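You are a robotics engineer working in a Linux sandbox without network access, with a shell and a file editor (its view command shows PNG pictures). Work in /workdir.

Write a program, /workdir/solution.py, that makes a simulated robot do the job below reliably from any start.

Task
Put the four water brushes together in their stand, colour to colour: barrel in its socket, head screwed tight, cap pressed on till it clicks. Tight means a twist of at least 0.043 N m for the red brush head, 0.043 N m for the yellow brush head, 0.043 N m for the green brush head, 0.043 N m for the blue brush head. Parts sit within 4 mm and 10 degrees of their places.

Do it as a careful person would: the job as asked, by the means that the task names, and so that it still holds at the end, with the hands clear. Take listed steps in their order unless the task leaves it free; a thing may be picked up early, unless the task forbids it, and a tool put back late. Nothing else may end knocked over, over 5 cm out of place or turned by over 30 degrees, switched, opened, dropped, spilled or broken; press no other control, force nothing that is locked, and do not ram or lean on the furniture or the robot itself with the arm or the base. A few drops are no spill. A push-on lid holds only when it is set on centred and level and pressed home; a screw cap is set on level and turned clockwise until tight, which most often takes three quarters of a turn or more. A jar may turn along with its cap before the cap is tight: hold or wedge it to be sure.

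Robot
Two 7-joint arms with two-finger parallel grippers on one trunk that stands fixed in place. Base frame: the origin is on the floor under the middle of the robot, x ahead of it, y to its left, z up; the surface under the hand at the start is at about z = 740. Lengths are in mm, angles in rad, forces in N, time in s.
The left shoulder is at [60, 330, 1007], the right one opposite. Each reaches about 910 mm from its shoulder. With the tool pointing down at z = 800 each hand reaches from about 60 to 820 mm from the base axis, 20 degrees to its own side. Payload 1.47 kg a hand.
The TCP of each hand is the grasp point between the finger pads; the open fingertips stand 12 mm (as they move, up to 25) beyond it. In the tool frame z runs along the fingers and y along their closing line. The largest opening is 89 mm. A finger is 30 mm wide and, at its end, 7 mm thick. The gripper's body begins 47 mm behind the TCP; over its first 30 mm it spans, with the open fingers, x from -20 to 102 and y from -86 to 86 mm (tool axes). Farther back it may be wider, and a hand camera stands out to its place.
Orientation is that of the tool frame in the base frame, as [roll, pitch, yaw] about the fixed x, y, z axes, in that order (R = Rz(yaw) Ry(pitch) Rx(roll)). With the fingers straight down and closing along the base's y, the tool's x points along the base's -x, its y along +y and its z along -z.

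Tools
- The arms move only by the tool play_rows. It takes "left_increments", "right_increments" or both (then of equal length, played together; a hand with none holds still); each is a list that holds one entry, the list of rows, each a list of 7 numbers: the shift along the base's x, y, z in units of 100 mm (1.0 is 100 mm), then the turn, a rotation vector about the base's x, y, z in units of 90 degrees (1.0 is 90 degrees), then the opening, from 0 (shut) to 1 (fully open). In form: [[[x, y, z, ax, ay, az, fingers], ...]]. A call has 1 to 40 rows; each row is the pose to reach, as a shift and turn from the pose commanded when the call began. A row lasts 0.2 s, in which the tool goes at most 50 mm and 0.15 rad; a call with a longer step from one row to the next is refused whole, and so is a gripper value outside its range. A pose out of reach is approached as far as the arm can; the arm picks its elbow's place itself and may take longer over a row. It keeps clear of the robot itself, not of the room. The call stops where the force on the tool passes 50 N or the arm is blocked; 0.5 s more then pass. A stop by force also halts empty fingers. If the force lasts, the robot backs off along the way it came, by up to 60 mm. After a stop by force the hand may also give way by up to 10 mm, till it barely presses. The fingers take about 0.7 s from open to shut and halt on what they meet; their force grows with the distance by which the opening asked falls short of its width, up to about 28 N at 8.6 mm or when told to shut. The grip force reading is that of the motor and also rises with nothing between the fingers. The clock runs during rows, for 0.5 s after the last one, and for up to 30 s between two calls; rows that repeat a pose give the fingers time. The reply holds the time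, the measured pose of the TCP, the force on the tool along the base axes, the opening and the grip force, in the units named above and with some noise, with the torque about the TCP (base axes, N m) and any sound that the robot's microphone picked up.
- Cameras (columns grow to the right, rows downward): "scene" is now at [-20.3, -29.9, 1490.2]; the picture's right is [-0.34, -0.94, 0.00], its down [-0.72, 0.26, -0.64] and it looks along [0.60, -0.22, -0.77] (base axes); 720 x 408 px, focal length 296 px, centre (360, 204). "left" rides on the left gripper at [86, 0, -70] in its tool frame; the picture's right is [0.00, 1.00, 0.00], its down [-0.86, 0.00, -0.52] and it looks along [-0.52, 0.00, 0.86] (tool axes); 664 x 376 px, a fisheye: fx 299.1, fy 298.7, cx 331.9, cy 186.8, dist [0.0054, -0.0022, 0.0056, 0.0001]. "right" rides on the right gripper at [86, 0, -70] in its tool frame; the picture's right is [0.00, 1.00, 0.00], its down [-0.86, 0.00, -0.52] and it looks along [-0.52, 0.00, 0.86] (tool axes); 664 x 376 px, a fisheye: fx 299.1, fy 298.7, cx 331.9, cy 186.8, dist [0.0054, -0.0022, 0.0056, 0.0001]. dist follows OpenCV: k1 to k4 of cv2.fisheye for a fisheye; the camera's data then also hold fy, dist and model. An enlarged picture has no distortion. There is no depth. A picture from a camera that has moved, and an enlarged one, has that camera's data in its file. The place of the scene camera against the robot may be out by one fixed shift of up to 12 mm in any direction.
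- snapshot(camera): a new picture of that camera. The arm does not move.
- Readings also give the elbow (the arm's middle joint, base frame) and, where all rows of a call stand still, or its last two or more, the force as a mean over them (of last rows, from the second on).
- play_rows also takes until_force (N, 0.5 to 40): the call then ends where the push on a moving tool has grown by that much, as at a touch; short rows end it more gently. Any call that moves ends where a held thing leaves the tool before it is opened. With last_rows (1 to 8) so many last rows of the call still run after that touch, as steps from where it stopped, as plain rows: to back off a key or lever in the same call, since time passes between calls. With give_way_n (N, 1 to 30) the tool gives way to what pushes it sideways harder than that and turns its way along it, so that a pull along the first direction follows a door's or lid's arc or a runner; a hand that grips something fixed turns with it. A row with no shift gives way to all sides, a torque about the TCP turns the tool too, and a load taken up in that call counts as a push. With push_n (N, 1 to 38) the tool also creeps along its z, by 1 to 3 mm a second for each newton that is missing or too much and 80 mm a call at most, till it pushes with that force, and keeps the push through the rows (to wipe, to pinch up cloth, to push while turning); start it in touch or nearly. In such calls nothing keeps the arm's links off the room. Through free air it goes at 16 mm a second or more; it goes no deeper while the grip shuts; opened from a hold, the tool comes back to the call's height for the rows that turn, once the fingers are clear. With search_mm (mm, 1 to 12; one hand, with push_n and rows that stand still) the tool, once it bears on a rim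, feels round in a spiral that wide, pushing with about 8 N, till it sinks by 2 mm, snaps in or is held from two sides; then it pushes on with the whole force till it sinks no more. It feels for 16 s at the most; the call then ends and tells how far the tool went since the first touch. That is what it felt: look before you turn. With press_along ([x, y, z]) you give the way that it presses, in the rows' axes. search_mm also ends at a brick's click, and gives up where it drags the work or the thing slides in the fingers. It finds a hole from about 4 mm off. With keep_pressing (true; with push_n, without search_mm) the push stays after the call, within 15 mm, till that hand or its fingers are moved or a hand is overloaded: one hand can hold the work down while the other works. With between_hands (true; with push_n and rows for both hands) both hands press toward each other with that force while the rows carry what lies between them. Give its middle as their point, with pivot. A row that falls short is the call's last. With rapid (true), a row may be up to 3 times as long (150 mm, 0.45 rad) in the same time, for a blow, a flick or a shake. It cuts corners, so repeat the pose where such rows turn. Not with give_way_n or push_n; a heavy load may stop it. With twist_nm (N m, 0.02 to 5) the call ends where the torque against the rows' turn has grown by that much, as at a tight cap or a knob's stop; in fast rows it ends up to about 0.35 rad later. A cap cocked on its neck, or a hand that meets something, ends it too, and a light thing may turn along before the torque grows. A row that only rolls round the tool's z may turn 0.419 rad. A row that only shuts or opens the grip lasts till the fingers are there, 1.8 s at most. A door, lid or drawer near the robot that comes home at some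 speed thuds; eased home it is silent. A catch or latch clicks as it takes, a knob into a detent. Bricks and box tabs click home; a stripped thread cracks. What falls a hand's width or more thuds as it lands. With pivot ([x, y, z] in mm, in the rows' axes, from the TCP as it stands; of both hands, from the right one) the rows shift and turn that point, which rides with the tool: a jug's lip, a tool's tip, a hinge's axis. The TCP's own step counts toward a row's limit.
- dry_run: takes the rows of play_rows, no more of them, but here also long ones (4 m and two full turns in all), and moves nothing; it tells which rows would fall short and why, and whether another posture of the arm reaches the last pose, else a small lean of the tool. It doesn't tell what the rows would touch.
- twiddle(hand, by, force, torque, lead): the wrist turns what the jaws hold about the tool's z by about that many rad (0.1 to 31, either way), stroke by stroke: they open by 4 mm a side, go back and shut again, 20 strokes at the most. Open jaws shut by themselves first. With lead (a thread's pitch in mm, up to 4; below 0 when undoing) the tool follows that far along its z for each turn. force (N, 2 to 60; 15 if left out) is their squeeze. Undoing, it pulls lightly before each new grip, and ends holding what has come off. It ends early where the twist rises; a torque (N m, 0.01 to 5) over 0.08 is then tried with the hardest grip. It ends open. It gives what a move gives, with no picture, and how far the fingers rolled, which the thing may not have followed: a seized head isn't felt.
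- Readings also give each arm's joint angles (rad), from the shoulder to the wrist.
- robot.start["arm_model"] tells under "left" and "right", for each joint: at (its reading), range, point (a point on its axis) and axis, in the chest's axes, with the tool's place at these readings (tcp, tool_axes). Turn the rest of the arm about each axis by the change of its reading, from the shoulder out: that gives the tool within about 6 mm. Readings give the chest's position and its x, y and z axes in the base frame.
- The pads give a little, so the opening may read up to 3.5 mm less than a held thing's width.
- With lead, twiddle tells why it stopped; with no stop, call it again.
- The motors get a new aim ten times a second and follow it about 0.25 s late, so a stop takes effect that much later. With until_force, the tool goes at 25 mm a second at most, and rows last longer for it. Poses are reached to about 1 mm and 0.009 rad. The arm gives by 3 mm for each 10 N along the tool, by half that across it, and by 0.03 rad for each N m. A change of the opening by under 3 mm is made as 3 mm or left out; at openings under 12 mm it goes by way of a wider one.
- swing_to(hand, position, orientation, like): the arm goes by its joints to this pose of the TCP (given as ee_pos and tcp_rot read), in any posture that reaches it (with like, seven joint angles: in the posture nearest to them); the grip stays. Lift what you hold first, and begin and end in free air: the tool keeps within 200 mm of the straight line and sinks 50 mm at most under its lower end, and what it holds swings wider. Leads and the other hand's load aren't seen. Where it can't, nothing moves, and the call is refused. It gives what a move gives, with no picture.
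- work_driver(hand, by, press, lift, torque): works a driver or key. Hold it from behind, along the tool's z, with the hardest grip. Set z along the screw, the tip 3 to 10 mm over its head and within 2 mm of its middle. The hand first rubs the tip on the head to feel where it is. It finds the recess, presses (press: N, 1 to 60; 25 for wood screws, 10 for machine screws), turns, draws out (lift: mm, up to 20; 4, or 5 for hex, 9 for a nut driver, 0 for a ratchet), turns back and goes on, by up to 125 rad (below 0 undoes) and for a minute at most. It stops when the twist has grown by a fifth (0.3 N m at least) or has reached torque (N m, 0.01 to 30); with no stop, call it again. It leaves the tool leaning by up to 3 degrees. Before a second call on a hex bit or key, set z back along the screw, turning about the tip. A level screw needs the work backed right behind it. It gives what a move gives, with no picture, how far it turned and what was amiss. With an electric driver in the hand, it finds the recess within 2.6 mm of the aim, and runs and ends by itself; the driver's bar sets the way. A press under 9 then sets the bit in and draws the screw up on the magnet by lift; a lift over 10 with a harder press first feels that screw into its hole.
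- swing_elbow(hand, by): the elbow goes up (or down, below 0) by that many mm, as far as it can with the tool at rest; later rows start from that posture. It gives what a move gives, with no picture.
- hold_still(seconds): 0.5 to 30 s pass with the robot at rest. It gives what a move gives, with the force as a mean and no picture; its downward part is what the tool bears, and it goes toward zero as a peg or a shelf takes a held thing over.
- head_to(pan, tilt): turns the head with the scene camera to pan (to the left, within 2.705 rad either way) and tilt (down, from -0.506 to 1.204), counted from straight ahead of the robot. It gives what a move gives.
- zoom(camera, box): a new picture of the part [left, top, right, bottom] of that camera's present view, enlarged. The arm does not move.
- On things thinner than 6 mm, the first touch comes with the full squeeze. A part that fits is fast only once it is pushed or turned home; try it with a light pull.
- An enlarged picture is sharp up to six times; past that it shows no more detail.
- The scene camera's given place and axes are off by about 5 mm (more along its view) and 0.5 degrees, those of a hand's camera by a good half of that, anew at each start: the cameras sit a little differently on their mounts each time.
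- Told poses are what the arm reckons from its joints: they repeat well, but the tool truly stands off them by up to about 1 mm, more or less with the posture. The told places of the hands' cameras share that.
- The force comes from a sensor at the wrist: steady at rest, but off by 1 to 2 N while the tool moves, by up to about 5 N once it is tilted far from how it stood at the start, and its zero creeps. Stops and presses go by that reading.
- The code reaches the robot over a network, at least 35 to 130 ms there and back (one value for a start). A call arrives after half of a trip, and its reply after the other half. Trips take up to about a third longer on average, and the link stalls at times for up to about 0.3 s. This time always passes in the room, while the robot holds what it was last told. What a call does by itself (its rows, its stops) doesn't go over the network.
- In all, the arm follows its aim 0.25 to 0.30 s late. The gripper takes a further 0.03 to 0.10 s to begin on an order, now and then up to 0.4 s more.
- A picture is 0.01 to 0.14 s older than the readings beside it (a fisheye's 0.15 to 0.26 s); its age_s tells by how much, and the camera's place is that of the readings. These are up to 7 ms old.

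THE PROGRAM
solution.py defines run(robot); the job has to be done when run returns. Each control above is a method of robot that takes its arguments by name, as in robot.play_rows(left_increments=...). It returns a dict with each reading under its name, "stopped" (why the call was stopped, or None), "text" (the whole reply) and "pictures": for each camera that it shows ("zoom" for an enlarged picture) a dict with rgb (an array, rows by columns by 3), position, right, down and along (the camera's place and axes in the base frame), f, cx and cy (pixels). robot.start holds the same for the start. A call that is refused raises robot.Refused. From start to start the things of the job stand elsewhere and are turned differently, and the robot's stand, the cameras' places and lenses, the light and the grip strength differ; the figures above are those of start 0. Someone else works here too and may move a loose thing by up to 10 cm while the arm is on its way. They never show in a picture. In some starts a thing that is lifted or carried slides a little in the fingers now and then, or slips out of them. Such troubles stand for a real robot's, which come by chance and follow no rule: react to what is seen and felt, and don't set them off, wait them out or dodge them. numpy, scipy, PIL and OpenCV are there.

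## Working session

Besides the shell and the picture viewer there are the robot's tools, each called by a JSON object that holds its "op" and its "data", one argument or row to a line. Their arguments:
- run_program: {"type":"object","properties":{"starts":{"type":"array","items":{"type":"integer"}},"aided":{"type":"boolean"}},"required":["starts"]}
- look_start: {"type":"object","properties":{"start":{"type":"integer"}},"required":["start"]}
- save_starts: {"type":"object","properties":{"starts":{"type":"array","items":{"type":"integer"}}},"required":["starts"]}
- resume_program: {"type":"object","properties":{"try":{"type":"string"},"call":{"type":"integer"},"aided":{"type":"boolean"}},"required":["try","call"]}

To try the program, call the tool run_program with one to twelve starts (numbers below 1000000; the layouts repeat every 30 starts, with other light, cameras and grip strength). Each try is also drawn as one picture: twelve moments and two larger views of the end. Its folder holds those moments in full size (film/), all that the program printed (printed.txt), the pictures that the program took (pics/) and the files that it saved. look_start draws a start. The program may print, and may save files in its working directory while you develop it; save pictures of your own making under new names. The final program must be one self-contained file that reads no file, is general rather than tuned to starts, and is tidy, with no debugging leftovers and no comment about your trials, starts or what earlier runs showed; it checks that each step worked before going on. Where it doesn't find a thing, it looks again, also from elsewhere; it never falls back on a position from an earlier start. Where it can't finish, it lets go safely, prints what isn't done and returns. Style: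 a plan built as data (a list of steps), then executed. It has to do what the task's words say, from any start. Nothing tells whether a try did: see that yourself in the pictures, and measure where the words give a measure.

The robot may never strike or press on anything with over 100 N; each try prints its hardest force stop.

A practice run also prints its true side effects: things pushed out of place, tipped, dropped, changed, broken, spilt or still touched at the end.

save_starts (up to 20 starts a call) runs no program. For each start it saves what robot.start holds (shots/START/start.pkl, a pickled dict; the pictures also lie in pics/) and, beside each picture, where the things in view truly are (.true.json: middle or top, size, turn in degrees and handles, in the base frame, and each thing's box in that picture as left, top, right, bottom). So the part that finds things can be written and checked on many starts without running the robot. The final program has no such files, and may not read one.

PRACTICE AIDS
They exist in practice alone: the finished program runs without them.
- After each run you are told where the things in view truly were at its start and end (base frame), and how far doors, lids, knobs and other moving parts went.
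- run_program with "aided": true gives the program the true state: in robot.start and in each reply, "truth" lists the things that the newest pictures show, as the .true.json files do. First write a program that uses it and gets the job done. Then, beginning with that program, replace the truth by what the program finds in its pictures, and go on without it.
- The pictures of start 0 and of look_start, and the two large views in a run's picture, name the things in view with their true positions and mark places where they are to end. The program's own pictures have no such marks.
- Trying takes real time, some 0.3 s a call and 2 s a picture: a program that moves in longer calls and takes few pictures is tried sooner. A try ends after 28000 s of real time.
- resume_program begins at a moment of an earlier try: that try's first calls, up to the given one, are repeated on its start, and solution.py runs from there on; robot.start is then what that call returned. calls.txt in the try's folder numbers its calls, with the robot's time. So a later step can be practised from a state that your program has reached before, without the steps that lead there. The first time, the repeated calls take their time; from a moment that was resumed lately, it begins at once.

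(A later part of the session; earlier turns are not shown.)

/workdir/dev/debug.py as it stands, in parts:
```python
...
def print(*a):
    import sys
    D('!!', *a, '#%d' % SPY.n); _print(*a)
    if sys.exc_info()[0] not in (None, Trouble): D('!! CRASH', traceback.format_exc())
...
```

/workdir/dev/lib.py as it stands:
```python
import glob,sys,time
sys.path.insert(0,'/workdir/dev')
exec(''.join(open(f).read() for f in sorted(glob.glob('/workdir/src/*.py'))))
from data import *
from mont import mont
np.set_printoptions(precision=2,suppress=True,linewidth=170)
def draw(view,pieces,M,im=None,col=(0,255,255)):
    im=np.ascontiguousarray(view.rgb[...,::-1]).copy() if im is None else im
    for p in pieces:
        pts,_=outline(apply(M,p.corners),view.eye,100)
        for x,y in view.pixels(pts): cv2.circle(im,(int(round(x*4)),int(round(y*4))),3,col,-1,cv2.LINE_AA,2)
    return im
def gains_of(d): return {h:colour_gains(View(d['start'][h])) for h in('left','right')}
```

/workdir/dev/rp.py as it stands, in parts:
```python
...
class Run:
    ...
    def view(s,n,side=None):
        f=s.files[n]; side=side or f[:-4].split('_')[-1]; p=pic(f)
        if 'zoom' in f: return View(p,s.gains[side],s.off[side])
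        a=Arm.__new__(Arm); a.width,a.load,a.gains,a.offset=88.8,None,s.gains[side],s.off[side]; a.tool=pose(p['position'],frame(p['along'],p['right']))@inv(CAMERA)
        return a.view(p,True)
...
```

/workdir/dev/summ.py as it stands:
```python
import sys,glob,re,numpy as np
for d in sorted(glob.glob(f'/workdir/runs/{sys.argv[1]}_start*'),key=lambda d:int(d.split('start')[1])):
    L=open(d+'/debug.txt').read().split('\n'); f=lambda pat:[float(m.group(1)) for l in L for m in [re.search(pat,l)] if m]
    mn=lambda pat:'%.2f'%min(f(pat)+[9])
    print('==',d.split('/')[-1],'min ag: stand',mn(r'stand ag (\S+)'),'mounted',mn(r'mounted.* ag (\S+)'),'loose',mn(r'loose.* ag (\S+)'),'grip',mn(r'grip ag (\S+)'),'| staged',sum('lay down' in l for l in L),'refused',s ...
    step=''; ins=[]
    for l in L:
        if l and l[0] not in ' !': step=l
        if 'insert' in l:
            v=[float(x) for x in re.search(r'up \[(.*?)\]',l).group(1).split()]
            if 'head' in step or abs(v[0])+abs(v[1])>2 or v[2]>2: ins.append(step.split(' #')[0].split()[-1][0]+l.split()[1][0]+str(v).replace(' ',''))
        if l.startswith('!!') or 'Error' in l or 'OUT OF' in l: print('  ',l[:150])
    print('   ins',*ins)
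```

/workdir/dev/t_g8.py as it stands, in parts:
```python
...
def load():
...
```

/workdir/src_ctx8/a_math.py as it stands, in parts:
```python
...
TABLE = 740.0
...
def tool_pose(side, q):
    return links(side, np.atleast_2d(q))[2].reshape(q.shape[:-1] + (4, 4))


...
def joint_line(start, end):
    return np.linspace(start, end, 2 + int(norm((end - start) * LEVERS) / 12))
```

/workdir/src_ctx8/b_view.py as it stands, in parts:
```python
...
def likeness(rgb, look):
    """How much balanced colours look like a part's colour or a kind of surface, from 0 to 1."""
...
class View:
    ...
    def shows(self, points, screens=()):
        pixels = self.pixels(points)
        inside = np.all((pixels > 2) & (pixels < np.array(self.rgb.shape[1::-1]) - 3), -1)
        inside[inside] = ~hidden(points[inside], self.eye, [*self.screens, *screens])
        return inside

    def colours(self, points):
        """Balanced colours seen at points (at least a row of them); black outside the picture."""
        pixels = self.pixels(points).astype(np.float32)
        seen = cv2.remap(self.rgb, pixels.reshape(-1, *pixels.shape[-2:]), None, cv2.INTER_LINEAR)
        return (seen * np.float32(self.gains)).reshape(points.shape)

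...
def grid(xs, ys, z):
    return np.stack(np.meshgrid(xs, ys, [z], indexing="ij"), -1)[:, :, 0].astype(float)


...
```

{"op": "run_program", "data": {
  "starts": [42,44,45,46,47,48,49,50,51,52,53,54],
  "aided": true
}}

```text
start 42: the program ran to its end; ended at 1569 s after 798 calls; force stops 0; side effects: none; picture: runs/043_start42/film.png
truly, at the start (base frame, mm): brush stand middle [515.0, -3.0, 760.0], turned 172.0 degrees; red brush barrel middle [575.0, -443.0, 764.0], turned -99.0 degrees; yellow brush barrel middle [590.0, -340.0, 764.0], turned -99.0 degrees; green brush barrel middle [567.0, -495.0, 764.0], turned -99.0 degrees; blue brush barrel middle [583.0, -392.0, 764.0], turned -99.0 degrees; red brush head middle [715.0, -77.0, 752.0], turned 124.0 degrees; red brush cap middle [499.0, -232.0, 748.0], turned -150.0 degrees; yellow brush head middle [728.0, -412.0, 755.0], turned -124.0 degrees; yellow brush cap middle [705.0, -193.0, 753.0], turned -178.0 degrees; green brush head middle [644.0, -243.0, 746.0], turned -124.0 degrees; green brush cap middle [668.0, -343.0, 747.0], turned 11.0 degrees; blue brush head middle [610.0, -96.0, 746.0], turned 49.0 degrees; blue brush cap middle [808.0, -238.0, 747.0], turned -23.0 degrees; barrel board middle [577.0, -417.0, 748.0], turned -99.0 degrees; stamp frame middle [605.0, 223.0, 774.0], turned -90.0 degrees
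truly, at the end (base frame, mm): brush stand middle [515.0, -3.0, 760.0], turned 172.0 degrees; red brush barrel middle [597.0, -20.0, 799.0], turned -8.0 degrees; yellow brush barrel middle [542.0, -13.0, 799.0], turned -8.0 degrees; green brush barrel middle [487.0, -5.0, 799.0], turned 172.0 degrees; blue brush barrel middle [432.0, 2.0, 799.0], turned 172.0 degrees; red brush head middle [597.0, -20.0, 868.0], turned -77.0 degrees; red brush cap middle [597.0, -20.0, 881.0], turned -96.0 degrees; yellow brush head middle [542.0, -13.0, 868.0], turned 86.0 degrees; yellow brush cap middle [542.0, -13.0, 881.0], turned -82.0 degrees; green brush head middle [487.0, -5.0, 868.0], turned -92.0 degrees; green brush cap middle [487.0, -5.0, 881.0], turned 83.0 degrees; blue brush head middle [432.0, 2.0, 868.0], turned 151.0 degrees; blue brush cap middle [432.0, 2.0, 881.0], turned -23.0 degrees
stand the green barrel: the green barrel is not where it was
All four brushes are assembled.

start 44: the program ran to its end; ended at 1653 s after 802 calls; force stops 0; side effects: none; picture: runs/043_start44/film.png
truly, at the start (base frame, mm): brush stand middle [424.0, -39.0, 760.0], turned -38.0 degrees; red brush barrel middle [459.0, -320.0, 764.0], turned -103.0 degrees; yellow brush barrel middle [483.0, -219.0, 764.0], turned -103.0 degrees; green brush barrel middle [447.0, -371.0, 764.0], turned -103.0 degrees; blue brush barrel middle [471.0, -269.0, 764.0], turned -103.0 degrees; red brush head middle [598.0, -194.0, 746.0], turned -24.0 degrees; red brush cap middle [758.0, -240.0, 747.0], turned -25.0 degrees; yellow brush head middle [680.0, -419.0, 748.0], turned -167.0 degrees; yellow brush cap middle [748.0, -372.0, 747.0], turned -113.0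 degrees; green brush head middle [696.0, -79.0, 755.0], turned 140.0 degrees; green brush cap middle [525.0, -429.0, 748.0], turned 47.0 degrees; blue brush head middle [746.0, -27.0, 746.0], turned -60.0 degrees; blue brush cap middle [747.0, -132.0, 748.0], turned -174.0 degrees; stamp frame middle [555.0, 273.0, 774.0], turned -90.0 degrees; thumb nut middle [680.0, 253.0, 756.0], turned 90.0 degrees; barrel board middle [464.0, -294.0, 748.0], turned -103.0 degrees
truly, at the end (base frame, mm): brush stand middle [424.0, -39.0, 760.0], turned -38.0 degrees; red brush barrel middle [362.0, 18.0, 799.0], turned 139.0 degrees; yellow brush barrel middle [406.0, -17.0, 799.0], turned 138.0 degrees; green brush barrel middle [449.0, -51.0, 799.0], turned 140.0 degrees; blue brush barrel middle [493.0, -86.0, 799.0], turned 140.0 degrees; red brush head middle [362.0, 18.0, 868.0], turned 4.0 degrees; red brush cap middle [362.0, 18.0, 881.0], turned 110.0 degrees; yellow brush head middle [406.0, -17.0, 868.0], turned 93.0 degrees; yellow brush cap middle [406.0, -17.0, 881.0], turned 51.0 degrees; green brush head middle [449.0, -51.0, 868.0], turned 41.0 degrees; green brush cap middle [449.0, -51.0, 881.0], turned -105.0 degrees; blue brush head middle [493.0, -86.0, 868.0], turned 68.0 degrees; blue brush cap middle [493.0, -86.0, 881.0], turned 3.0 degrees; barrel board middle [464.0, -294.0, 748.0], turned -103.0 degrees; stamp frame middle [555.0, 273.0, 774.0], turned -90.0 degrees
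set on the yellow head: the fingers missed the yellow head
All four brushes are assembled.

start 45: the program ran to its end; ended at 1672 s after 804 calls; force stops 0; side effects: none; picture: runs/043_start45/film.png
truly, at the start (base frame, mm): brush stand middle [529.0, -29.0, 760.0], turned 60.0 degrees; red brush barrel middle [597.0, -363.0, 764.0], turned -90.0 degrees; yellow brush barrel middle [597.0, -259.0, 764.0], turned -90.0 degrees; green brush barrel middle [597.0, -415.0, 764.0], turned -90.0 degrees; blue brush barrel middle [597.0, -311.0, 764.0], turned -90.0 degrees; red brush head middle [813.0, -89.0, 746.0], turned -162.0 degrees; red brush cap middle [812.0, -284.0, 747.0], turned 140.0 degrees; yellow brush head middle [671.0, -37.0, 748.0], turned 156.0 degrees; yellow brush cap middle [679.0, -303.0, 747.0], turned 157.0 degrees; green brush head middle [684.0, 53.0, 746.0], turned 33.0 degrees; green brush cap middle [735.0, -417.0, 748.0], turned -19.0 degrees; blue brush head middle [676.0, -133.0, 746.0], turned 24.0 degrees; blue brush cap middle [502.0, -390.0, 747.0], turned -148.0 degrees; stamp frame middle [605.0, 273.0, 774.0], turned -90.0 degrees; barrel board middle [595.0, -337.0, 748.0], turned -90.0 degrees; thumb nut middle [730.0, 253.0, 756.0], turned 90.0 degrees
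truly, at the end (base frame, mm): brush stand middle [530.0, -29.0, 760.0], turned 60.0 degrees; red brush barrel middle [483.0, -99.0, 799.0], turned -122.0 degrees; yellow brush barrel middle [511.0, -50.0, 799.0], turned -120.0 degrees; green brush barrel middle [538.0, -2.0, 799.0], turned -121.0 degrees; blue brush barrel middle [566.0, 47.0, 799.0], turned -122.0 degrees; red brush head middle [483.0, -99.0, 868.0], turned 91.0 degrees; red brush cap middle [483.0, -99.0, 881.0], turned 137.0 degrees; yellow brush cap middle [511.0, -50.0, 881.0], turned 164.0 degrees; green brush head middle [538.0, -2.0, 868.0], turned -170.0 degrees; green brush cap middle [538.0, -2.0, 881.0], turned 3.0 degrees; blue brush head middle [566.0, 47.0, 868.0], turned 92.0 degrees; blue brush cap middle [566.0, 47.0, 881.0], turned 106.0 degrees
set on the red head: the red head slipped out of the fingers
set on the yellow cap: the yellow cap slipped out of the fingers
All four brushes are assembled.

start 46: the program ran to its end; ended at 1478 s after 730 calls; force stops 0; side effects: none; picture: runs/043_start46/film.png
truly, at the start (base frame, mm): brush stand middle [574.0, -172.0, 760.0], turned -81.0 degrees; red brush barrel middle [443.0, -491.0, 764.0], turned -110.0 degrees; yellow brush barrel middle [479.0, -393.0, 764.0], turned -110.0 degrees; green brush barrel middle [425.0, -539.0, 764.0], turned -110.0 degrees; blue brush barrel middle [461.0, -442.0, 764.0], turned -110.0 degrees; red brush head middle [738.0, -175.0, 749.0], turned -57.0 degrees; red brush cap middle [666.0, -544.0, 747.0], turned 110.0 degrees; yellow brush head middle [674.0, -344.0, 755.0], turned 42.0 degrees; yellow brush cap middle [693.0, -515.0, 748.0], turned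 -109.0 degrees; green brush head middle [397.0, -257.0, 748.0], turned -114.0 degrees; green brush cap middle [703.0, -219.0, 756.0], turned -12.0 degrees; blue brush head middle [458.0, -211.0, 746.0], turned -139.0 degrees; blue brush cap middle [708.0, -552.0, 748.0], turned -123.0 degrees; barrel board middle [451.0, -466.0, 748.0], turned -110.0 degrees; stamp frame middle [555.0, 173.0, 774.0], turned -90.0 degrees; thumb nut middle [680.0, 153.0, 756.0], turned 90.0 degrees
truly, at the end (base frame, mm): brush stand middle [573.0, -172.0, 760.0], turned -81.0 degrees; red brush barrel middle [566.0, -89.0, 799.0], turned -83.0 degrees; yellow brush barrel middle [575.0, -144.0, 799.0], turned -82.0 degrees; green brush barrel middle [584.0, -199.0, 799.0], turned -84.0 degrees; blue brush barrel middle [593.0, -254.0, 799.0], turned -84.0 degrees; red brush head middle [566.0, -89.0, 868.0], turned 94.0 degrees; red brush cap middle [566.0, -89.0, 882.0], turned 25.0 degrees; yellow brush head middle [575.0, -144.0, 868.0], turned 163.0 degrees; yellow brush cap middle [575.0, -144.0, 881.0], turned -18.0 degrees; green brush head middle [584.0, -199.0, 868.0], turned -143.0 degrees; green brush cap middle [584.0, -199.0, 881.0], turned -131.0 degrees; blue brush head middle [593.0, -254.0, 868.0], turned -126.0 degrees; blue brush cap middle [593.0, -254.0, 881.0], turned 100.0 degrees; barrel board middle [451.0, -466.0, 748.0], turned -110.0 degrees; letter rack middle [540.0, 453.0, 749.0], turned -90.0 degrees
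All four brushes are assembled.

start 47: the program ran to its end; ended at 1409 s after 689 calls; force stops 0; side effects: none; picture: runs/043_start47/film.png
truly, at the start (base frame, mm): brush stand middle [495.0, 23.0, 760.0], turned -78.0 degrees; red brush barrel middle [472.0, -331.0, 764.0], turned -89.0 degrees; yellow brush barrel middle [470.0, -227.0, 764.0], turned -89.0 degrees; green brush barrel middle [473.0, -383.0, 764.0], turned -89.0 degrees; blue brush barrel middle [471.0, -279.0, 764.0], turned -89.0 degrees; red brush head middle [606.0, 45.0, 748.0], turned 22.0 degrees; red brush cap middle [710.0, -453.0, 747.0], turned -12.0 degrees; yellow brush head middle [632.0, -328.0, 752.0], turned 133.0 degrees; yellow brush cap middle [592.0, -198.0, 748.0], turned -67.0 degrees; green brush head middle [757.0, -94.0, 746.0], turned 72.0 degrees; green brush cap middle [609.0, -168.0, 748.0], turned 54.0 degrees; blue brush head middle [393.0, -86.0, 748.0], turned 51.0 degrees; blue brush cap middle [753.0, 17.0, 747.0], turned 13.0 degrees; barrel board middle [470.0, -305.0, 748.0], turned -89.0 degrees; stamp frame middle [555.0, 273.0, 774.0], turned -90.0 degrees
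truly, at the end (base frame, mm): brush stand middle [495.0, 23.0, 760.0], turned -78.0 degrees; red brush barrel middle [483.0, 106.0, 799.0], turned -80.0 degrees; yellow brush barrel middle [495.0, 51.0, 799.0], turned -81.0 degrees; green brush barrel middle [507.0, -3.0, 799.0], turned -79.0 degrees; blue brush barrel middle [518.0, -58.0, 799.0], turned -80.0 degrees; red brush head middle [483.0, 106.0, 868.0], turned -129.0 degrees; red brush cap middle [483.0, 106.0, 881.0], turned -163.0 degrees; yellow brush head middle [495.0, 51.0, 868.0], turned 148.0 degrees; yellow brush cap middle [495.0, 51.0, 881.0], turned 164.0 degrees; green brush head middle [507.0, -3.0, 868.0], turned 114.0 degrees; green brush cap middle [507.0, -3.0, 881.0], turned 169.0 degrees; blue brush head middle [518.0, -58.0, 868.0], turned -67.0 degrees; blue brush cap middle [518.0, -58.0, 881.0], turned -95.0 degrees; barrel board middle [470.0, -305.0, 748.0], turned -89.0 degrees; stamp frame middle [555.0, 273.0, 774.0], turned -90.0 degrees
All four brushes are assembled.

start 48: the program ran to its end; ended at 1397 s after 665 calls; force stops 0; side effects: none; picture: runs/043_start48/film.png
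truly, at the start (base frame, mm): brush stand middle [491.0, -156.0, 760.0], turned -110.0 degrees; red brush barrel middle [482.0, -473.0, 764.0], turned -95.0 degrees; yellow brush barrel middle [491.0, -369.0, 764.0], turned -95.0 degrees; green brush barrel middle [478.0, -525.0, 764.0], turned -95.0 degrees; blue brush barrel middle [486.0, -421.0, 764.0], turned -95.0 degrees; red brush head middle [743.0, -525.0, 748.0], turned -2.0 degrees; red brush cap middle [635.0, -323.0, 753.0], turned -109.0 degrees; yellow brush head middle [606.0, -130.0, 748.0], turned 126.0 degrees; yellow brush cap middle [762.0, -311.0, 747.0], turned 142.0 degrees; green brush head middle [646.0, -414.0, 752.0], turned -115.0 degrees; green brush cap middle [622.0, -219.0, 747.0], turned -93.0 degrees; blue brush head middle [586.0, -477.0, 746.0], turned 142.0 degrees; blue brush cap middle [518.0, -607.0, 748.0], turned -103.0 degrees; barrel board middle [483.0, -447.0, 748.0], turned -95.0 degrees; stamp frame middle [555.0, 173.0, 774.0], turned -90.0 degrees; thumb nut middle [680.0, 153.0, 756.0], turned 90.0 degrees
truly, at the end (base frame, mm): brush stand middle [491.0, -156.0, 760.0], turned -110.0 degrees; red brush barrel middle [526.0, -79.0, 799.0], turned -111.0 degrees; yellow brush barrel middle [507.0, -131.0, 799.0], turned -110.0 degrees; green brush barrel middle [488.0, -184.0, 799.0], turned -112.0 degrees; blue brush barrel middle [468.0, -237.0, 799.0], turned 68.0 degrees; red brush head middle [526.0, -79.0, 868.0], turned -159.0 degrees; red brush cap middle [526.0, -79.0, 881.0], turned -145.0 degrees; yellow brush head middle [507.0, -131.0, 868.0], turned 168.0 degrees; yellow brush cap middle [507.0, -131.0, 881.0], turned 69.0 degrees; green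 brush head middle [488.0, -184.0, 868.0], turned -47.0 degrees; green brush cap middle [488.0, -184.0, 881.0], turned 144.0 degrees; blue brush head middle [468.0, -237.0, 868.0], turned -90.0 degrees; blue brush cap middle [468.0, -237.0, 882.0], turned -99.0 degrees; barrel board middle [483.0, -447.0, 748.0], turned -95.0 degrees; letter rack middle [540.0, 453.0, 749.0], turned -90.0 degrees
All four brushes are assembled.

start 49: the program ran to its end; ended at 1494 s after 750 calls; force stops 0; side effects: yellow barrel on the floor; picture: runs/043_start49/film.png
truly, at the start (base frame, mm): brush stand middle [518.0, 53.0, 760.0], turned -73.0 degrees; red brush barrel middle [524.0, -343.0, 764.0], turned -84.0 degrees; yellow brush barrel middle [514.0, -240.0, 764.0], turned -84.0 degrees; green brush barrel middle [529.0, -395.0, 764.0], turned -84.0 degrees; blue brush barrel middle [519.0, -291.0, 764.0], turned -84.0 degrees; red brush head middle [774.0, -127.0, 748.0], turned -44.0 degrees; red brush cap middle [697.0, -115.0, 756.0], turned 140.0 degrees; yellow brush head middle [648.0, -14.0, 755.0], turned -105.0 degrees; yellow brush cap middle [774.0, 81.0, 748.0], turned -137.0 degrees; green brush head middle [568.0, -113.0, 746.0], turned -140.0 degrees; green brush cap middle [631.0, -142.0, 747.0], turned -16.0 degrees; blue brush head middle [684.0, 77.0, 755.0], turned -117.0 degrees; blue brush cap middle [716.0, -207.0, 756.0], turned -168.0 degrees; barrel board middle [520.0, -317.0, 748.0], turned -84.0 degrees
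truly, at the end (base frame, mm): brush stand middle [518.0, 52.0, 760.0], turned -73.0 degrees; red brush barrel middle [499.0, 135.0, 799.0], turned -74.0 degrees; green brush barrel middle [532.0, 28.0, 799.0], turned -75.0 degrees; blue brush barrel middle [548.0, -26.0, 799.0], turned -74.0 degrees; red brush head middle [499.0, 135.0, 868.0], turned -174.0 degrees; red brush cap middle [499.0, 135.0, 881.0], turned -162.0 degrees; yellow brush head middle [648.0, -12.0, 755.0], turned -105.0 degrees; yellow brush cap middle [774.0, 81.0, 748.0], turned -137.0 degrees; green brush head middle [532.0, 28.0, 868.0], turned 175.0 degrees; green brush cap middle [532.0, 28.0, 881.0], turned 155.0 degrees; blue brush head middle [548.0, -26.0, 868.0], turned -155.0 degrees; blue brush cap middle [548.0, -26.0, 881.0], turned -176.0 degrees; barrel board middle [520.0, -317.0, 748.0], turned -84.0 degrees
stand the yellow barrel: the yellow barrel slipped out of the fingers
stand the yellow barrel: the yellow barrel was not found
stand the yellow barrel: the yellow barrel was not found
stand the yellow barrel: the yellow barrel was not found
stand the yellow barrel: the yellow barrel was not found
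stand the yellow barrel: the yellow barrel was not found
stand the yellow barrel: the yellow barrel was not found
stand the yellow barrel: the yellow barrel was not found
stand the yellow barrel: the yellow barrel was not found
Not done: stand the yellow barrel; set on the yellow head; screw the yellow head tight; set on the yellow cap; press the yellow cap home

start 50: the program ran to its end; ended at 1288 s after 645 calls; force stops 0; side effects: none; picture: runs/043_start50/film.png
truly, at the start (base frame, mm): brush stand middle [563.0, 12.0, 760.0], turned -107.0 degrees; red brush barrel middle [476.0, -357.0, 764.0], turned -87.0 degrees; yellow brush barrel middle [471.0, -253.0, 764.0], turned -87.0 degrees; green brush barrel middle [478.0, -409.0, 764.0], turned -87.0 degrees; blue brush barrel middle [473.0, -305.0, 764.0], turned -87.0 degrees; red brush head middle [732.0, 41.0, 748.0], turned -16.0 degrees; red brush cap middle [701.0, -418.0, 748.0], turned -98.0 degrees; yellow brush head middle [732.0, -215.0, 750.0], turned -48.0 degrees; yellow brush cap middle [637.0, -345.0, 753.0], turned 136.0 degrees; green brush head middle [396.0, -110.0, 748.0], turned -85.0 degrees; green brush cap middle [386.0, -361.0, 747.0], turned -69.0 degrees; blue brush head middle [727.0, -325.0, 752.0], turned 62.0 degrees; blue brush cap middle [738.0, -271.0, 752.0], turned 48.0 degrees; barrel board middle [473.0, -331.0, 748.0], turned -87.0 degrees; stamp frame middle [555.0, 273.0, 774.0], turned -90.0 degrees; peg board middle [685.0, -198.0, 749.0], turned -90.0 degrees
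truly, at the end (base frame, mm): brush stand middle [563.0, 12.0, 760.0], turned -107.0 degrees; red brush barrel middle [593.0, 90.0, 799.0], turned -110.0 degrees; yellow brush barrel middle [577.0, 37.0, 799.0], turned -110.0 degrees; green brush barrel middle [561.0, -17.0, 799.0], turned -110.0 degrees; blue brush barrel middle [544.0, -70.0, 799.0], turned -109.0 degrees; red brush head middle [593.0, 90.0, 868.0], turned 80.0 degrees; red brush cap middle [593.0, 90.0, 881.0], turned 91.0 degrees; yellow brush head middle [577.0, 37.0, 868.0], turned 97.0 degrees; yellow brush cap middle [577.0, 37.0, 881.0], turned 135.0 degrees; green brush head middle [561.0, -17.0, 868.0], turned 159.0 degrees; green brush cap middle [561.0, -17.0, 881.0], turned 175.0 degrees; blue brush head middle [544.0, -70.0, 868.0], turned 149.0 degrees; blue brush cap middle [544.0, -70.0, 881.0], turned -42.0 degrees; barrel board middle [473.0, -331.0, 748.0], turned -87.0 degrees; stamp frame middle [555.0, 273.0, 774.0], turned -90.0 degrees
All four brushes are assembled.

start 51: the program ran to its end; ended at 1668 s after 829 calls; force stops 0; side effects: none; picture: runs/043_start51/film.png
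truly, at the start (base frame, mm): brush stand middle [622.0, 42.0, 760.0], turned -94.0 degrees; red brush barrel middle [597.0, -313.0, 764.0], turned -90.0 degrees; yellow brush barrel middle [597.0, -209.0, 764.0], turned -90.0 degrees; green brush barrel middle [597.0, -365.0, 764.0], turned -90.0 degrees; blue brush barrel middle [597.0, -261.0, 764.0], turned -90.0 degrees; red brush head middle [734.0, -119.0, 755.0], turned -28.0 degrees; red brush cap middle [682.0, 157.0, 747.0], turned -29.0 degrees; yellow brush head middle [504.0, 32.0, 746.0], turned -121.0 degrees; yellow brush cap middle [697.0, -385.0, 747.0], turned -11.0 degrees; green brush head middle [638.0, -129.0, 748.0], turned 31.0 degrees; green brush cap middle [498.0, -254.0, 747.0], turned -55.0 degrees; blue brush head middle [448.0, -6.0, 746.0], turned 161.0 degrees; blue brush cap middle [801.0, -358.0, 748.0], turned 160.0 degrees; barrel board middle [595.0, -287.0, 748.0], turned -90.0 degrees; stamp frame middle [605.0, 323.0, 774.0], turned -90.0 degrees; peg board middle [732.0, -77.0, 749.0], turned -89.0 degrees
truly, at the end (base frame, mm): brush stand middle [622.0, 42.0, 760.0], turned -94.0 degrees; red brush barrel middle [633.0, 125.0, 799.0], turned -95.0 degrees; yellow brush barrel middle [630.0, 70.0, 799.0], turned -95.0 degrees; green brush barrel middle [627.0, 14.0, 799.0], turned -97.0 degrees; blue brush barrel middle [623.0, -42.0, 799.0], turned -94.0 degrees; red brush head middle [633.0, 125.0, 868.0], turned 61.0 degrees; red brush cap middle [633.0, 125.0, 881.0], turned 101.0 degrees; yellow brush head middle [630.0, 70.0, 868.0], turned -175.0 degrees; yellow brush cap middle [630.0, 70.0, 881.0], turned 148.0 degrees; green brush head middle [627.0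, 14.0, 868.0], turned -132.0 degrees; green brush cap middle [627.0, 14.0, 881.0], turned -49.0 degrees; blue brush head middle [623.0, -42.0, 868.0], turned -86.0 degrees; blue brush cap middle [623.0, -42.0, 881.0], turned -130.0 degrees
set on the green cap: the fingers missed the green cap
All four brushes are assembled.

start 52: the program ran to its end; ended at 1737 s after 818 calls; force stops 0; side effects: none; picture: runs/043_start52/film.png
truly, at the start (base frame, mm): brush stand middle [484.0, -118.0, 760.0], turned 122.0 degrees; red brush barrel middle [530.0, -421.0, 764.0], turned -93.0 degrees; yellow brush barrel middle [535.0, -317.0, 764.0], turned -93.0 degrees; green brush barrel middle [527.0, -473.0, 764.0], turned -93.0 degrees; blue brush barrel middle [532.0, -369.0, 764.0], turned -93.0 degrees; red brush head middle [770.0, -166.0, 746.0], turned 11.0 degrees; red brush cap middle [655.0, -318.0, 756.0], turned 102.0 degrees; yellow brush head middle [736.0, -330.0, 746.0], turned -6.0 degrees; yellow brush cap middle [678.0, 46.0, 747.0], turned 158.0 degrees; green brush head middle [667.0, -264.0, 755.0], turned 161.0 degrees; green brush cap middle [678.0, -418.0, 748.0], turned 100.0 degrees; blue brush head middle [768.0, 43.0, 746.0], turned -1.0 degrees; blue brush cap middle [643.0, -496.0, 748.0], turned -74.0 degrees; barrel board middle [529.0, -395.0, 748.0], turned -93.0 degrees; stamp frame middle [555.0, 223.0, 774.0], turned -90.0 degrees
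truly, at the end (base frame, mm): brush stand middle [484.0, -118.0, 760.0], turned 122.0 degrees; red brush barrel middle [524.0, -192.0, 799.0], turned -60.0 degrees; yellow brush barrel middle [494.0, -145.0, 799.0], turned -60.0 degrees; green brush barrel middle [464.0, -98.0, 799.0], turned 119.0 degrees; blue brush barrel middle [434.0, -50.0, 799.0], turned 120.0 degrees; red brush head middle [524.0, -192.0, 868.0], turned -69.0 degrees; red brush cap middle [524.0, -192.0, 881.0], turned -73.0 degrees; yellow brush head middle [494.0, -145.0, 868.0], turned 90.0 degrees; yellow brush cap middle [494.0, -145.0, 881.0], turned -87.0 degrees; green brush head middle [464.0, -98.0, 868.0], turned -2.0 degrees; green brush cap middle [464.0, -98.0, 881.0], turned -58.0 degrees; blue brush head middle [434.0, -50.0, 868.0], turned 39.0 degrees; blue brush cap middle [434.0, -50.0, 881.0], turned 48.0 degrees; barrel board middle [529.0, -395.0, 748.0], turned -93.0 degrees; red letter peg middle [507.0, 503.0, 762.0], turned -90.0 degrees; stamp frame middle [555.0, 223.0, 774.0], turned -90.0 degrees
set on the green cap: the fingers missed the green cap
All four brushes are assembled.

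start 53: the program ran to its end; ended at 1482 s after 716 calls; force stops 0; side effects: none; picture: runs/043_start53/film.png
truly, at the start (base frame, mm): brush stand middle [610.0, -141.0, 760.0], turned 92.0 degrees; red brush barrel middle [530.0, -493.0, 764.0], turned -73.0 degrees; yellow brush barrel middle [499.0, -394.0, 764.0], turned -73.0 degrees; green brush barrel middle [546.0, -543.0, 764.0], turned -73.0 degrees; blue brush barrel middle [515.0, -443.0, 764.0], turned -73.0 degrees; red brush head middle [697.0, -35.0, 748.0], turned -21.0 degrees; red brush cap middle [654.0, -458.0, 748.0], turned -121.0 degrees; yellow brush head middle [446.0, -191.0, 748.0], turned 17.0 degrees; yellow brush cap middle [782.0, -65.0, 748.0], turned 163.0 degrees; green brush head middle [456.0, -233.0, 748.0], turned -166.0 degrees; green brush cap middle [739.0, -567.0, 748.0], turned 122.0 degrees; blue brush head middle [515.0, -142.0, 748.0], turned 164.0 degrees; blue brush cap middle [796.0, -168.0, 748.0], turned -148.0 degrees; stamp frame middle [605.0, 173.0, 774.0], turned -90.0 degrees; barrel board middle [521.0, -469.0, 748.0], turned -73.0 degrees; thumb nut middle [730.0, 152.0, 756.0], turned 90.0 degrees
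truly, at the end (base frame, mm): brush stand middle [610.0, -141.0, 760.0], turned 92.0 degrees; red brush barrel middle [607.0, -225.0, 799.0], turned -89.0 degrees; yellow brush barrel middle [605.0, -169.0, 799.0], turned -90.0 degrees; green brush barrel middle [603.0, -113.0, 799.0], turned -90.0 degrees; blue brush barrel middle [601.0, -57.0, 799.0], turned -91.0 degrees; red brush head middle [607.0, -225.0, 868.0], turned -85.0 degrees; red brush cap middle [607.0, -225.0, 881.0], turned 33.0 degrees; yellow brush head middle [605.0, -169.0, 868.0], turned 174.0 degrees; yellow brush cap middle [605.0, -169.0, 881.0], turned 170.0 degrees; green brush head middle [603.0, -113.0, 868.0], turned 63.0 degrees; green brush cap middle [603.0, -113.0, 881.0], turned 180.0 degrees; blue brush head middle [601.0, -57.0, 868.0], turned 68.0 degrees; blue brush cap middle [601.0, -57.0, 881.0], turned 58.0 degrees; red letter peg middle [557.0, 453.0, 762.0], turned -90.0 degrees; barrel board middle [521.0, -469.0, 748.0], turned -73.0 degrees
set on the blue head: the fingers missed the blue head
All four brushes are assembled.

start 54: the program ran to its end; ended at 1515 s after 731 calls; force stops 0; side effects: none; picture: runs/043_start54/film.png
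truly, at the start (base frame, mm): brush stand middle [490.0, 10.0, 760.0], turned -81.0 degrees; red brush barrel middle [554.0, -392.0, 764.0], turned -79.0 degrees; yellow brush barrel middle [535.0, -289.0, 764.0], turned -79.0 degrees; green brush barrel middle [564.0, -443.0, 764.0], turned -79.0 degrees; blue brush barrel middle [545.0, -341.0, 764.0], turned -79.0 degrees; red brush head middle [587.0, -113.0, 748.0], turned -125.0 degrees; red brush cap middle [743.0, -106.0, 747.0], turned -11.0 degrees; yellow brush head middle [729.0, -171.0, 752.0], turned -3.0 degrees; yellow brush cap middle [724.0, 53.0, 747.0], turned -97.0 degrees; green brush head middle [606.0, 67.0, 748.0], turned 163.0 degrees; green brush cap middle [656.0, -46.0, 756.0], turned -22.0 degrees; blue brush head middle [664.0, -430.0, 746.0], turned -169.0 degrees; blue brush cap middle [743.0, -333.0, 747.0], turned -106.0 degrees; barrel board middle [548.0, -366.0, 748.0], turned -79.0 degrees; stamp frame middle [555.0, 273.0, 774.0], turned -90.0 degrees
truly, at the end (base frame, mm): brush stand middle [490.0, 10.0, 760.0], turned -81.0 degrees; red brush barrel middle [483.0, 94.0, 799.0], turned -83.0 degrees; yellow brush barrel middle [492.0, 39.0, 799.0], turned -85.0 degrees; green brush barrel middle [500.0, -17.0, 799.0], turned -82.0 degrees; blue brush barrel middle [508.0, -72.0, 799.0], turned -84.0 degrees; red brush head middle [483.0, 94.0, 868.0], turned -175.0 degrees; red brush cap middle [483.0, 94.0, 881.0], turned 96.0 degrees; yellow brush head middle [491.0, 39.0, 868.0], turned -169.0 degrees; yellow brush cap middle [491.0, 39.0, 881.0], turned 176.0 degrees; green brush head middle [500.0, -17.0, 868.0], turned 128.0 degrees; green brush cap middle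 [500.0, -17.0, 881.0], turned -135.0 degrees; blue brush head middle [508.0, -72.0, 868.0], turned -150.0 degrees; blue brush cap middle [508.0, -72.0, 881.0], turned -127.0 degrees; stamp frame middle [555.0, 273.0, 774.0], turned -90.0 degrees; barrel board middle [548.0, -366.0, 748.0], turned -79.0 degrees
set on the green head: the green head slipped out of the fingers
All four brushes are assembled.
```

```bash
cd /workdir; python3 dev/summ.py 043 | grep -v "ins\|All four\|not found" | cut -c1-170; show(){ n=$(grep -n "$2" runs/043_start$1/debug.txt | head -1 | cut -d: -f1); sed -n "$((n-$3)),$((n+$4))p" runs/043_start$1/debug.txt | cut -c1-200; echo ------; }; show 49 "slipped" 12 3; for s in 44 51 52 53; do show $s "missed the" 7 7; done
```

```text
== 043_start42 min ag: stand 0.52 mounted 0.48 loose 0.00 grip 0.26 | staged 8 refused 3 tw [18.84, 18.82, 18.84, 18.84] ['end calls 795 pics 152 wall 1230.88 cpu 144.89'
   !! stand the green barrel: the green barrel is not where it was #140
== 043_start44 min ag: stand 0.67 mounted 0.50 loose 0.82 grip 0.33 | staged 10 refused 0 tw [18.78, 18.78, 18.78, 18.9] ['end calls 802 pics 152 wall 1234.21 cpu 139.03'
   !! set on the yellow head: the fingers missed the yellow head #306
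== 043_start45 min ag: stand 0.55 mounted 0.50 loose 0.71 grip 0.32 | staged 7 refused 1 tw [18.89, 18.78, 18.78, 18.78] ['end calls 803 pics 162 wall 1306.91 cpu 159.35'
   !! set on the red head: the red head slipped out of the fingers #255
   !! set on the yellow cap: the yellow cap slipped out of the fingers #611
== 043_start46 min ag: stand 0.54 mounted 0.49 loose 0.72 grip 0.29 | staged 5 refused 7 tw [18.78, 18.78, 18.78, 18.78] ['end calls 723 pics 132 wall 1210.92 cpu 166.00'
== 043_start47 min ag: stand 0.53 mounted 0.50 loose 0.65 grip 0.21 | staged 5 refused 0 tw [18.89, 18.89, 18.78, 18.9] ['end calls 689 pics 134 wall 1093.69 cpu 107.38']
== 043_start48 min ag: stand 0.64 mounted 0.49 loose 0.85 grip 0.30 | staged 5 refused 0 tw [18.8, 18.9, 18.9, 18.99] ['end calls 665 pics 132 wall 1086.45 cpu 111.55']
== 043_start49 min ag: stand 0.49 mounted 0.51 loose 0.73 grip 0.29 | staged 4 refused 0 tw [18.78, 18.89, 18.78] ['end calls 750 pics 176 wall 1396.92 cpu 251.74']
   !! stand the yellow barrel: the yellow barrel slipped out of the fingers #75
   !! Not done: stand the yellow barrel; set on the yellow head; screw the yellow head tight; set on the yellow cap; press the yellow cap home #750
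== 043_start50 min ag: stand 0.58 mounted 0.49 loose 0.80 grip 0.36 | staged 3 refused 3 tw [18.84, 18.84, 18.84, 18.84] ['end calls 642 pics 128 wall 967.38 cpu 88.19']
== 043_start51 min ag: stand 0.41 mounted 0.57 loose 0.79 grip 0.36 | staged 10 refused 0 tw [18.82, 18.8, 18.82, 18.92] ['end calls 829 pics 152 wall 1239.26 cpu 132.67'
   !! set on the green cap: the fingers missed the green cap #678
== 043_start52 min ag: stand 0.59 mounted 0.61 loose 0.80 grip 0.28 | staged 9 refused 3 tw [18.84, 18.84, 18.73, 18.73] ['end calls 815 pics 152 wall 1431.80 cpu 236.25'
   !! set on the green cap: the fingers missed the green cap #663
== 043_start53 min ag: stand 0.55 mounted 0.50 loose 0.78 grip 0.36 | staged 4 refused 0 tw [18.89, 18.87, 18.87, 18.89] ['end calls 716 pics 140 wall 1151.02 cpu 135.52'
   !! set on the blue head: the fingers missed the blue head #408
== 043_start54 min ag: stand 0.53 mounted 0.52 loose 0.87 grip 0.30 | staged 6 refused 1 tw [18.84, 18.84, 18.84, 18.96] ['end calls 730 pics 144 wall 1136.55 cpu 120.22'
   !! set on the green head: the green head slipped out of the fingers #389
  grip ag 0.97 base moved [-0.4 -2.5  0.2] turn [-1.5  0.3  0. ] err [-0.6  0.1 -1.2] tilt 1/0
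  stand ag 1.00 seen 0.50 moved [-0.7  0.5 -0.4] err [-2.1 -0.4]
  grip ag 0.97 base moved [ 0.2 -0.4 -1.8] turn [-0.2 -0.2  0. ] err [-0.8  0.8 -1.6] tilt 0/1
  stand ag 1.00 seen 0.50 moved [ 0.2  0.1 -0.5] err [-1.9 -0.3]
  insert right angle 0 cost 0.00 back/side/up [-0.4  0.3  0.5] F [0.6 0.4 0.8] w 20.10
  mounted red barrel ag 0.99 seen 0.60 moved [ 0.2 -0.3 -1.9] z 746.10 err [-2.5  0.4 -1.4] tilt 0/0 
stand the yellow barrel #60 t 113.40
  pick yellow barrel right (35, 0, 0, 0, 0) m4.5 cost 2.7 M cpu 0.68
  loose yellow barrel ag 0.90 rev 0.79 white 0.51 -0.40 moved [-2.7  0.1  0.1] err [-2.7 -0.2  0.1] tilt 90/90
  pick yellow barrel right (35, 0, 0, 0, 1) m4.5 cost 4.0 M cpu 0.86
  took True w 20.10 F [-0.1  0.1 -1.6] off [-0.3 -0.3 -0.1]
   #75 swing_to stopped (right hand): the held thing left the tool; the comm thud 
!! stand the yellow barrel: the yellow barrel slipped out of the fingers #75
 survey #75
   #76 swing_to None thud 
  missing ['yellow barrel'] [(array([-3.2, -0.6,  2.4]), True), (array([ 3.1, -3.2, -4.9]), True)]
------
   #291 twiddle the twist at the wrist rose to the torque asked for  
  twiddled right 18.78 maxF 0.37 z 873.90 room 0.94
set on the yellow head #292 t 566.10
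  pick yellow head right (38, 0, 0, 0, 0) m4.5 cost 1.5 M cpu 4.11
  loose yellow head ag 0.92 rev 0.48 white 0.60 -0.40 moved [-0.4  0.4  0.3] err [ 0.  -0.3  0.2] tilt 94/93
  pick yellow head right (38, 0, 0, 0, 0) m4.5 cost 2.0 M cpu 2.09
  took False w 28.80 F [0.1 1.3 0.1] off [ 0.   0.2 -0.1]
!! set on the yellow head: the fingers missed the yellow head #306
 survey #307
  missing [] [(array([ 1.6,  3.2, -3.1]), True), (array([-0.3, -1.7, -4.5]), True)]
  pick yellow head right (25, 1, 0, 0, 0) m4.5 cost 1.6  cpu 0.31
  loose yellow head ag 0.90 rev 0.51 white 0.58 -0.40 moved [ 0.3  1.1 -1.1] err [-0.1 -2.   0.6] tilt 102/103
  pick yellow head right (45, 1, 14, 0, 0) m4.5 cost 3.7  cpu 0.46
  took True w 15.70 F [-0.2 -1.2 -0.1] off [-0.3 -0.9 -0.2]
  lay down yellow head #343
------
  mounted yellow cap ag 0.89 seen 0.72 moved [-0.3 -0.   0.1] z 861.05 err [-0.7  0.2  1. ] tilt 0/0 
   #660 play_rows stopped in row 18 (left hand): the force on the tool changed snap 
set on the green cap #662 t 1374.80
  pick green cap right (35, 0, 0, 0, 0) m4.5 cost 1.9 M cpu 3.73
  loose green cap ag 0.96 rev 0.83 white 0.00 0.00 moved [-0.3  2.7 -0.3] err [1.3 0.5 0.7] tilt 91/90
  pick green cap right (35, 0, 0, 0, 0) m4.5 cost 2.2 M cpu 3.55
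  took False w 26.80 F [ 0.  -0.6  0. ] off [ 0.1  0.  -0.5]
!! set on the green cap: the fingers missed the green cap #678
 survey #679
  missing [] [(array([-0.4,  1. ,  1.4]), True), (array([-1.9,  0. , -0.4]), True)]
  pick green cap right (35, 0, 0, 0, 0) m4.5 cost 1.0 M cpu 1.60
  loose green cap ag 0.98 rev 0.83 white 0.00 0.00 moved [-4.5  3.4 -0.1] err [-2.6  0.4 -0.4] tilt 90/90
  pick green cap right (25, 1, 0, 0, 0) m4.5 cost 1.4  cpu 5.70
  took True w 14.40 F [-0.2 -0.3 -0.5] off [-0.2 -0.2  0.2]
  lay down green cap #717
------
  pick green cap right (25, 1, 0, 0, 0) m4.5 cost 0.4  cpu 0.72
  took True w 14.50 F [-0.2  0.   0.1] off [-0.4 -0.1  0.2]
  lay down green cap #642
  pick green cap left (35, 0, 0, 0, 0) m4.5 cost 1.8 M cpu 5.60
  loose green cap ag 0.99 rev 0.89 white 0.00 0.00 moved [-0.1  0.2  0.3] err [-1.2  0.2  0.8] tilt 89/90
  pick green cap left (35, 0, 0, 0, 0) m4.5 cost 1.8 M cpu 1.20
  took False w 26.70 F [-0.3  0.6  0.4] off [-0.1 -0.4  0.4]
!! set on the green cap: the fingers missed the green cap #663
 survey #664
  missing [] [(array([ 2.2, -0.1, -2.1]), True), (array([1.5, 0.4, 0. ]), True)]
  pick green cap left (35, 0, 0, 0, 0) m4.5 cost 1.1 M cpu 3.57
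  loose green cap ag 0.98 rev 0.85 white 0.00 0.00 moved [ 2.   1.1 -0.2] err [-0.2  1.6 -0.4] tilt 91/90
  pick green cap left (25, 1, 0, 0, 0) m4.5 cost 1.4  cpu 2.84
  took True w 14.90 F [-1.7  1.7 -0.5] off [ 0.7 -0.1 -0.3]
  lay down green cap #701
------
   #392 twiddle the twist at the wrist rose to the torque asked for  
  twiddled right 18.87 maxF 1.30 z 873.90 room 1.09
set on the blue head #393 t 862.70
  pick blue head right (45, 0, 0, 0, 0) m4.5 cost 0.6 M cpu 1.26
  loose blue head ag 0.83 rev 0.43 white 0.60 -0.40 moved [ 0.2 -0.5  0.1] err [-0.   0.4  0.3] tilt 93/93
  pick blue head right (38, 0, 0, 0, 0) m4.5 cost 1.0 M cpu 0.93
  took False w 28.80 F [-0.9  0.  -0.2] off [0.2 0.4 0.2]
!! set on the blue head: the fingers missed the blue head #408
 survey #409
  missing [] [(array([0.4, 2.9, 3.7]), True), (array([1.7, 0.2, 4.3]), True)]
  pick blue head left (45, 0, 0, 0, 0) m4.5 cost 0.6 M cpu 0.69
  loose blue head ag 0.86 rev 0.47 white 0.60 -0.40 moved [ 0.3 -1.6  0.9] err [-0.   0.4  0.5] tilt 102/103
  pick blue head left (38, 0, 0, 0, 0) m4.5 cost 1.6 M cpu 1.94
  took True w 16.60 F [ 0.4 -0.1  0. ] off [-0.3  0.1  0.3]
  stand ag 0.77 seen 0.59 moved [ 0.6  1.1 -0.3] err [1.7 2.8]
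------
```

```bash
cd /workdir/dev; cat > t_sl.py <<'E'
from rp import *
np.set_printoptions(precision=0,suppress=True,linewidth=200)
r,s=sys.argv[1],sys.argv[2]
d=f'/workdir/runs/{r}_start{s}'
SW,CH=pickle.load(open(d+'/data.pkl','rb'))
calls=[l.split() for l in open(d+'/calls.txt') if l[0].isdigit()]
sw=[c for c in calls if c[3]=='swing_to']
print(len(sw),len(SW),sum(x[1] for x in SW))
lo,hi=int(sys.argv[3]),int(sys.argv[4])
SW=SW if len(SW)==len(sw) else [x for x in SW if x[1]]
for c,(h,ok,qs,like,got,ld) in zip(sw,SW):
    if lo<=int(c[0])<=hi and ok:
        a,b,g=[tool_pose(h,q) for q in(qs[h=='right'],like,got)]
        print(c[:2],h,ld,'from',a[:3,3],'aim',b[:3,3],'got',g[:3,3],'z axis',(g[:3,2]*100),'dq',np.degrees(like-qs[h=='right']))
E
python3 t_sl.py 043 49 70 80; sed -n 70,80p ../runs/043_start49/calls.txt; ls ../runs/043_start49/film
```

```text
203 203 203
['75', '141.0'] right True from [ 548. -237.  857.] aim [ 319.   27. 1019.] got [ 318.   28. 1019.] z axis [-28. -29. -92.] dq [ 60.  42.   8.  19. -31. -15. -95.]
['76', '143.5'] right False from [ 318.   28. 1019.] aim [ 392. -381. 1173.] got [ 392. -381. 1173.] z axis [ 28. -38. -88.] dq [ 47.  -7. -83.  37. -37. -32.  33.]
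['77', '144.5'] right False from [ 392. -381. 1173.] aim [ 330. -330. 1124.] got [ 330. -330. 1124.] z axis [ 16. -20. -97.] dq [ 9. -6. -4.  7.  8. 10. -1.]
['79', '147.6'] left False from [ 330.  330. 1124.] aim [440. 114. 986.] got [441. 113. 986.] z axis [ 52.   0. -86.] dq [-10.  25. -25.  14.  25. -53.  33.]
70 129.9 s play_rows
71 131.3 s play_rows
72 133.6 s play_rows
73 135.4 s play_rows
74 138.0 s play_rows
75 141.0 s swing_to
76 143.5 s swing_to
77 144.5 s swing_to
78 145.7 s play_rows
79 147.6 s swing_to
80 147.6 s snapshot
00_0s.png
01_34s.png
02_95s.png
03_138s.png
04_224s.png
05_361s.png
06_500s.png
07_700s.png
08_968s.png
09_1132s.png
10_1322s.png
11_1494s.png
```

View /workdir/runs/043_start49/film.png

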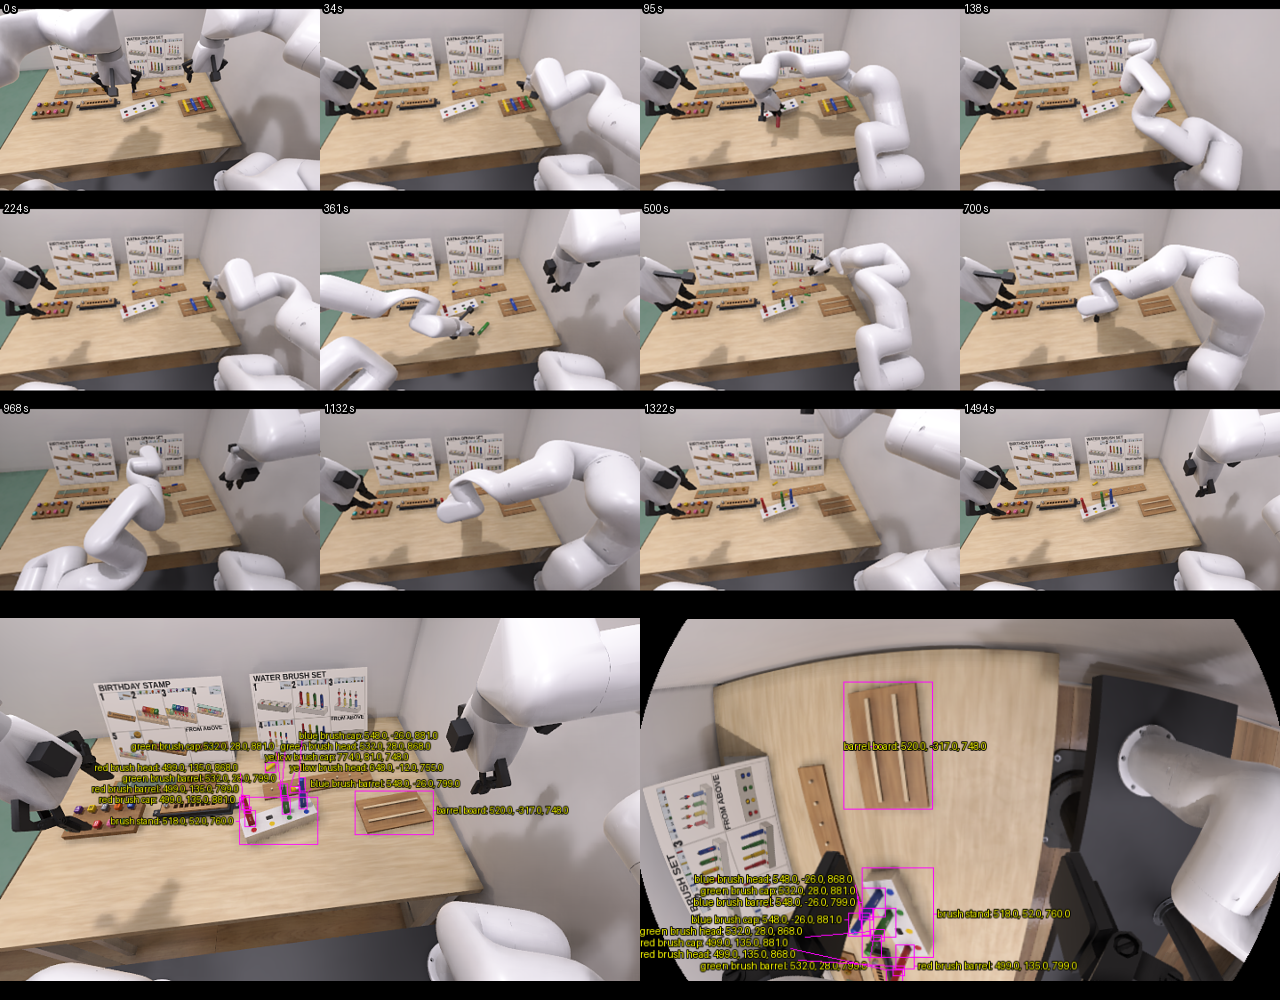

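```bash
cd /workdir/dev; cat > t_edge.py <<'E'
from rp import *
np.set_printoptions(precision=0,suppress=True,linewidth=200)
for s in (42,44,45,46,47,49,51,53):
    R=Run('043',s); ns=sorted(R.files)[:10]
    vs=[R.view(n) for n in ns if 'zoom' not in R.files[n]][:8]
    xs=np.arange(100,420,2.); P=grid(xs,np.arange(-450,100,5.),TABLE)
    w=np.array([np.where(v.shows(P),likeness(v.colours(P),'table'),np.nan) for v in vs])
    prof=np.nanmedian(np.nanmax(w,0),1); print(s,xs[np.argmax(prof>0.5)],xs[np.argmax(~np.isnan(prof))])
rows=[]
for f in sorted(glob.glob('/workdir/runs/04[23]*/data.pkl')):
    SW,_=pickle.load(open(f,'rb'))
    for h,ok,qs,like,got,ld in SW:
        if ok and ld:
            t=tool_pose(h,joint_line(qs[h=='right'],got))[:,:3,3]
            rows+=[(*p,) for p in t]
rows=np.array(rows); print(len(rows)/24,'steps a run')
for i,n in enumerate('xyz'): print(n,np.percentile(rows[:,i],[0,1,5,10,25,50,75,90,95,99,100]))
E
python3 t_edge.py 2>/dev/null; grep -c "slipped" ../runs/03[2-9]*/debug.txt ../runs/04*/debug.txt | grep -v ":0"
```

```text
42 208.0 142.0
44 184.0 126.0
45 204.0 128.0
46 186.0 140.0
47 186.0 122.0
49 208.0 150.0
51 210.0 138.0
53 206.0 100.0
1452.9166666666667 steps a run
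x [241. 298. 342. 372. 426. 497. 576. 648. 688. 756. 873.]
y [-598. -470. -373. -318. -214. -111.  -27.   45.   78.  169.  348.]
z [ 786.  809.  828.  840.  857.  900.  952.  997. 1021. 1066. 1100.]
../runs/032_start3/debug.txt:1
../runs/035_start2/debug.txt:1
../runs/035_start8/debug.txt:2
../runs/036_start21/debug.txt:2
../runs/036_start8/debug.txt:3
../runs/038_start27/debug.txt:2
../runs/038_start29/debug.txt:1
../runs/039_start8/debug.txt:1
../runs/042_start34/debug.txt:2
../runs/042_start43/debug.txt:2
../runs/043_start45/debug.txt:2
../runs/043_start49/debug.txt:1
../runs/043_start54/debug.txt:1
```

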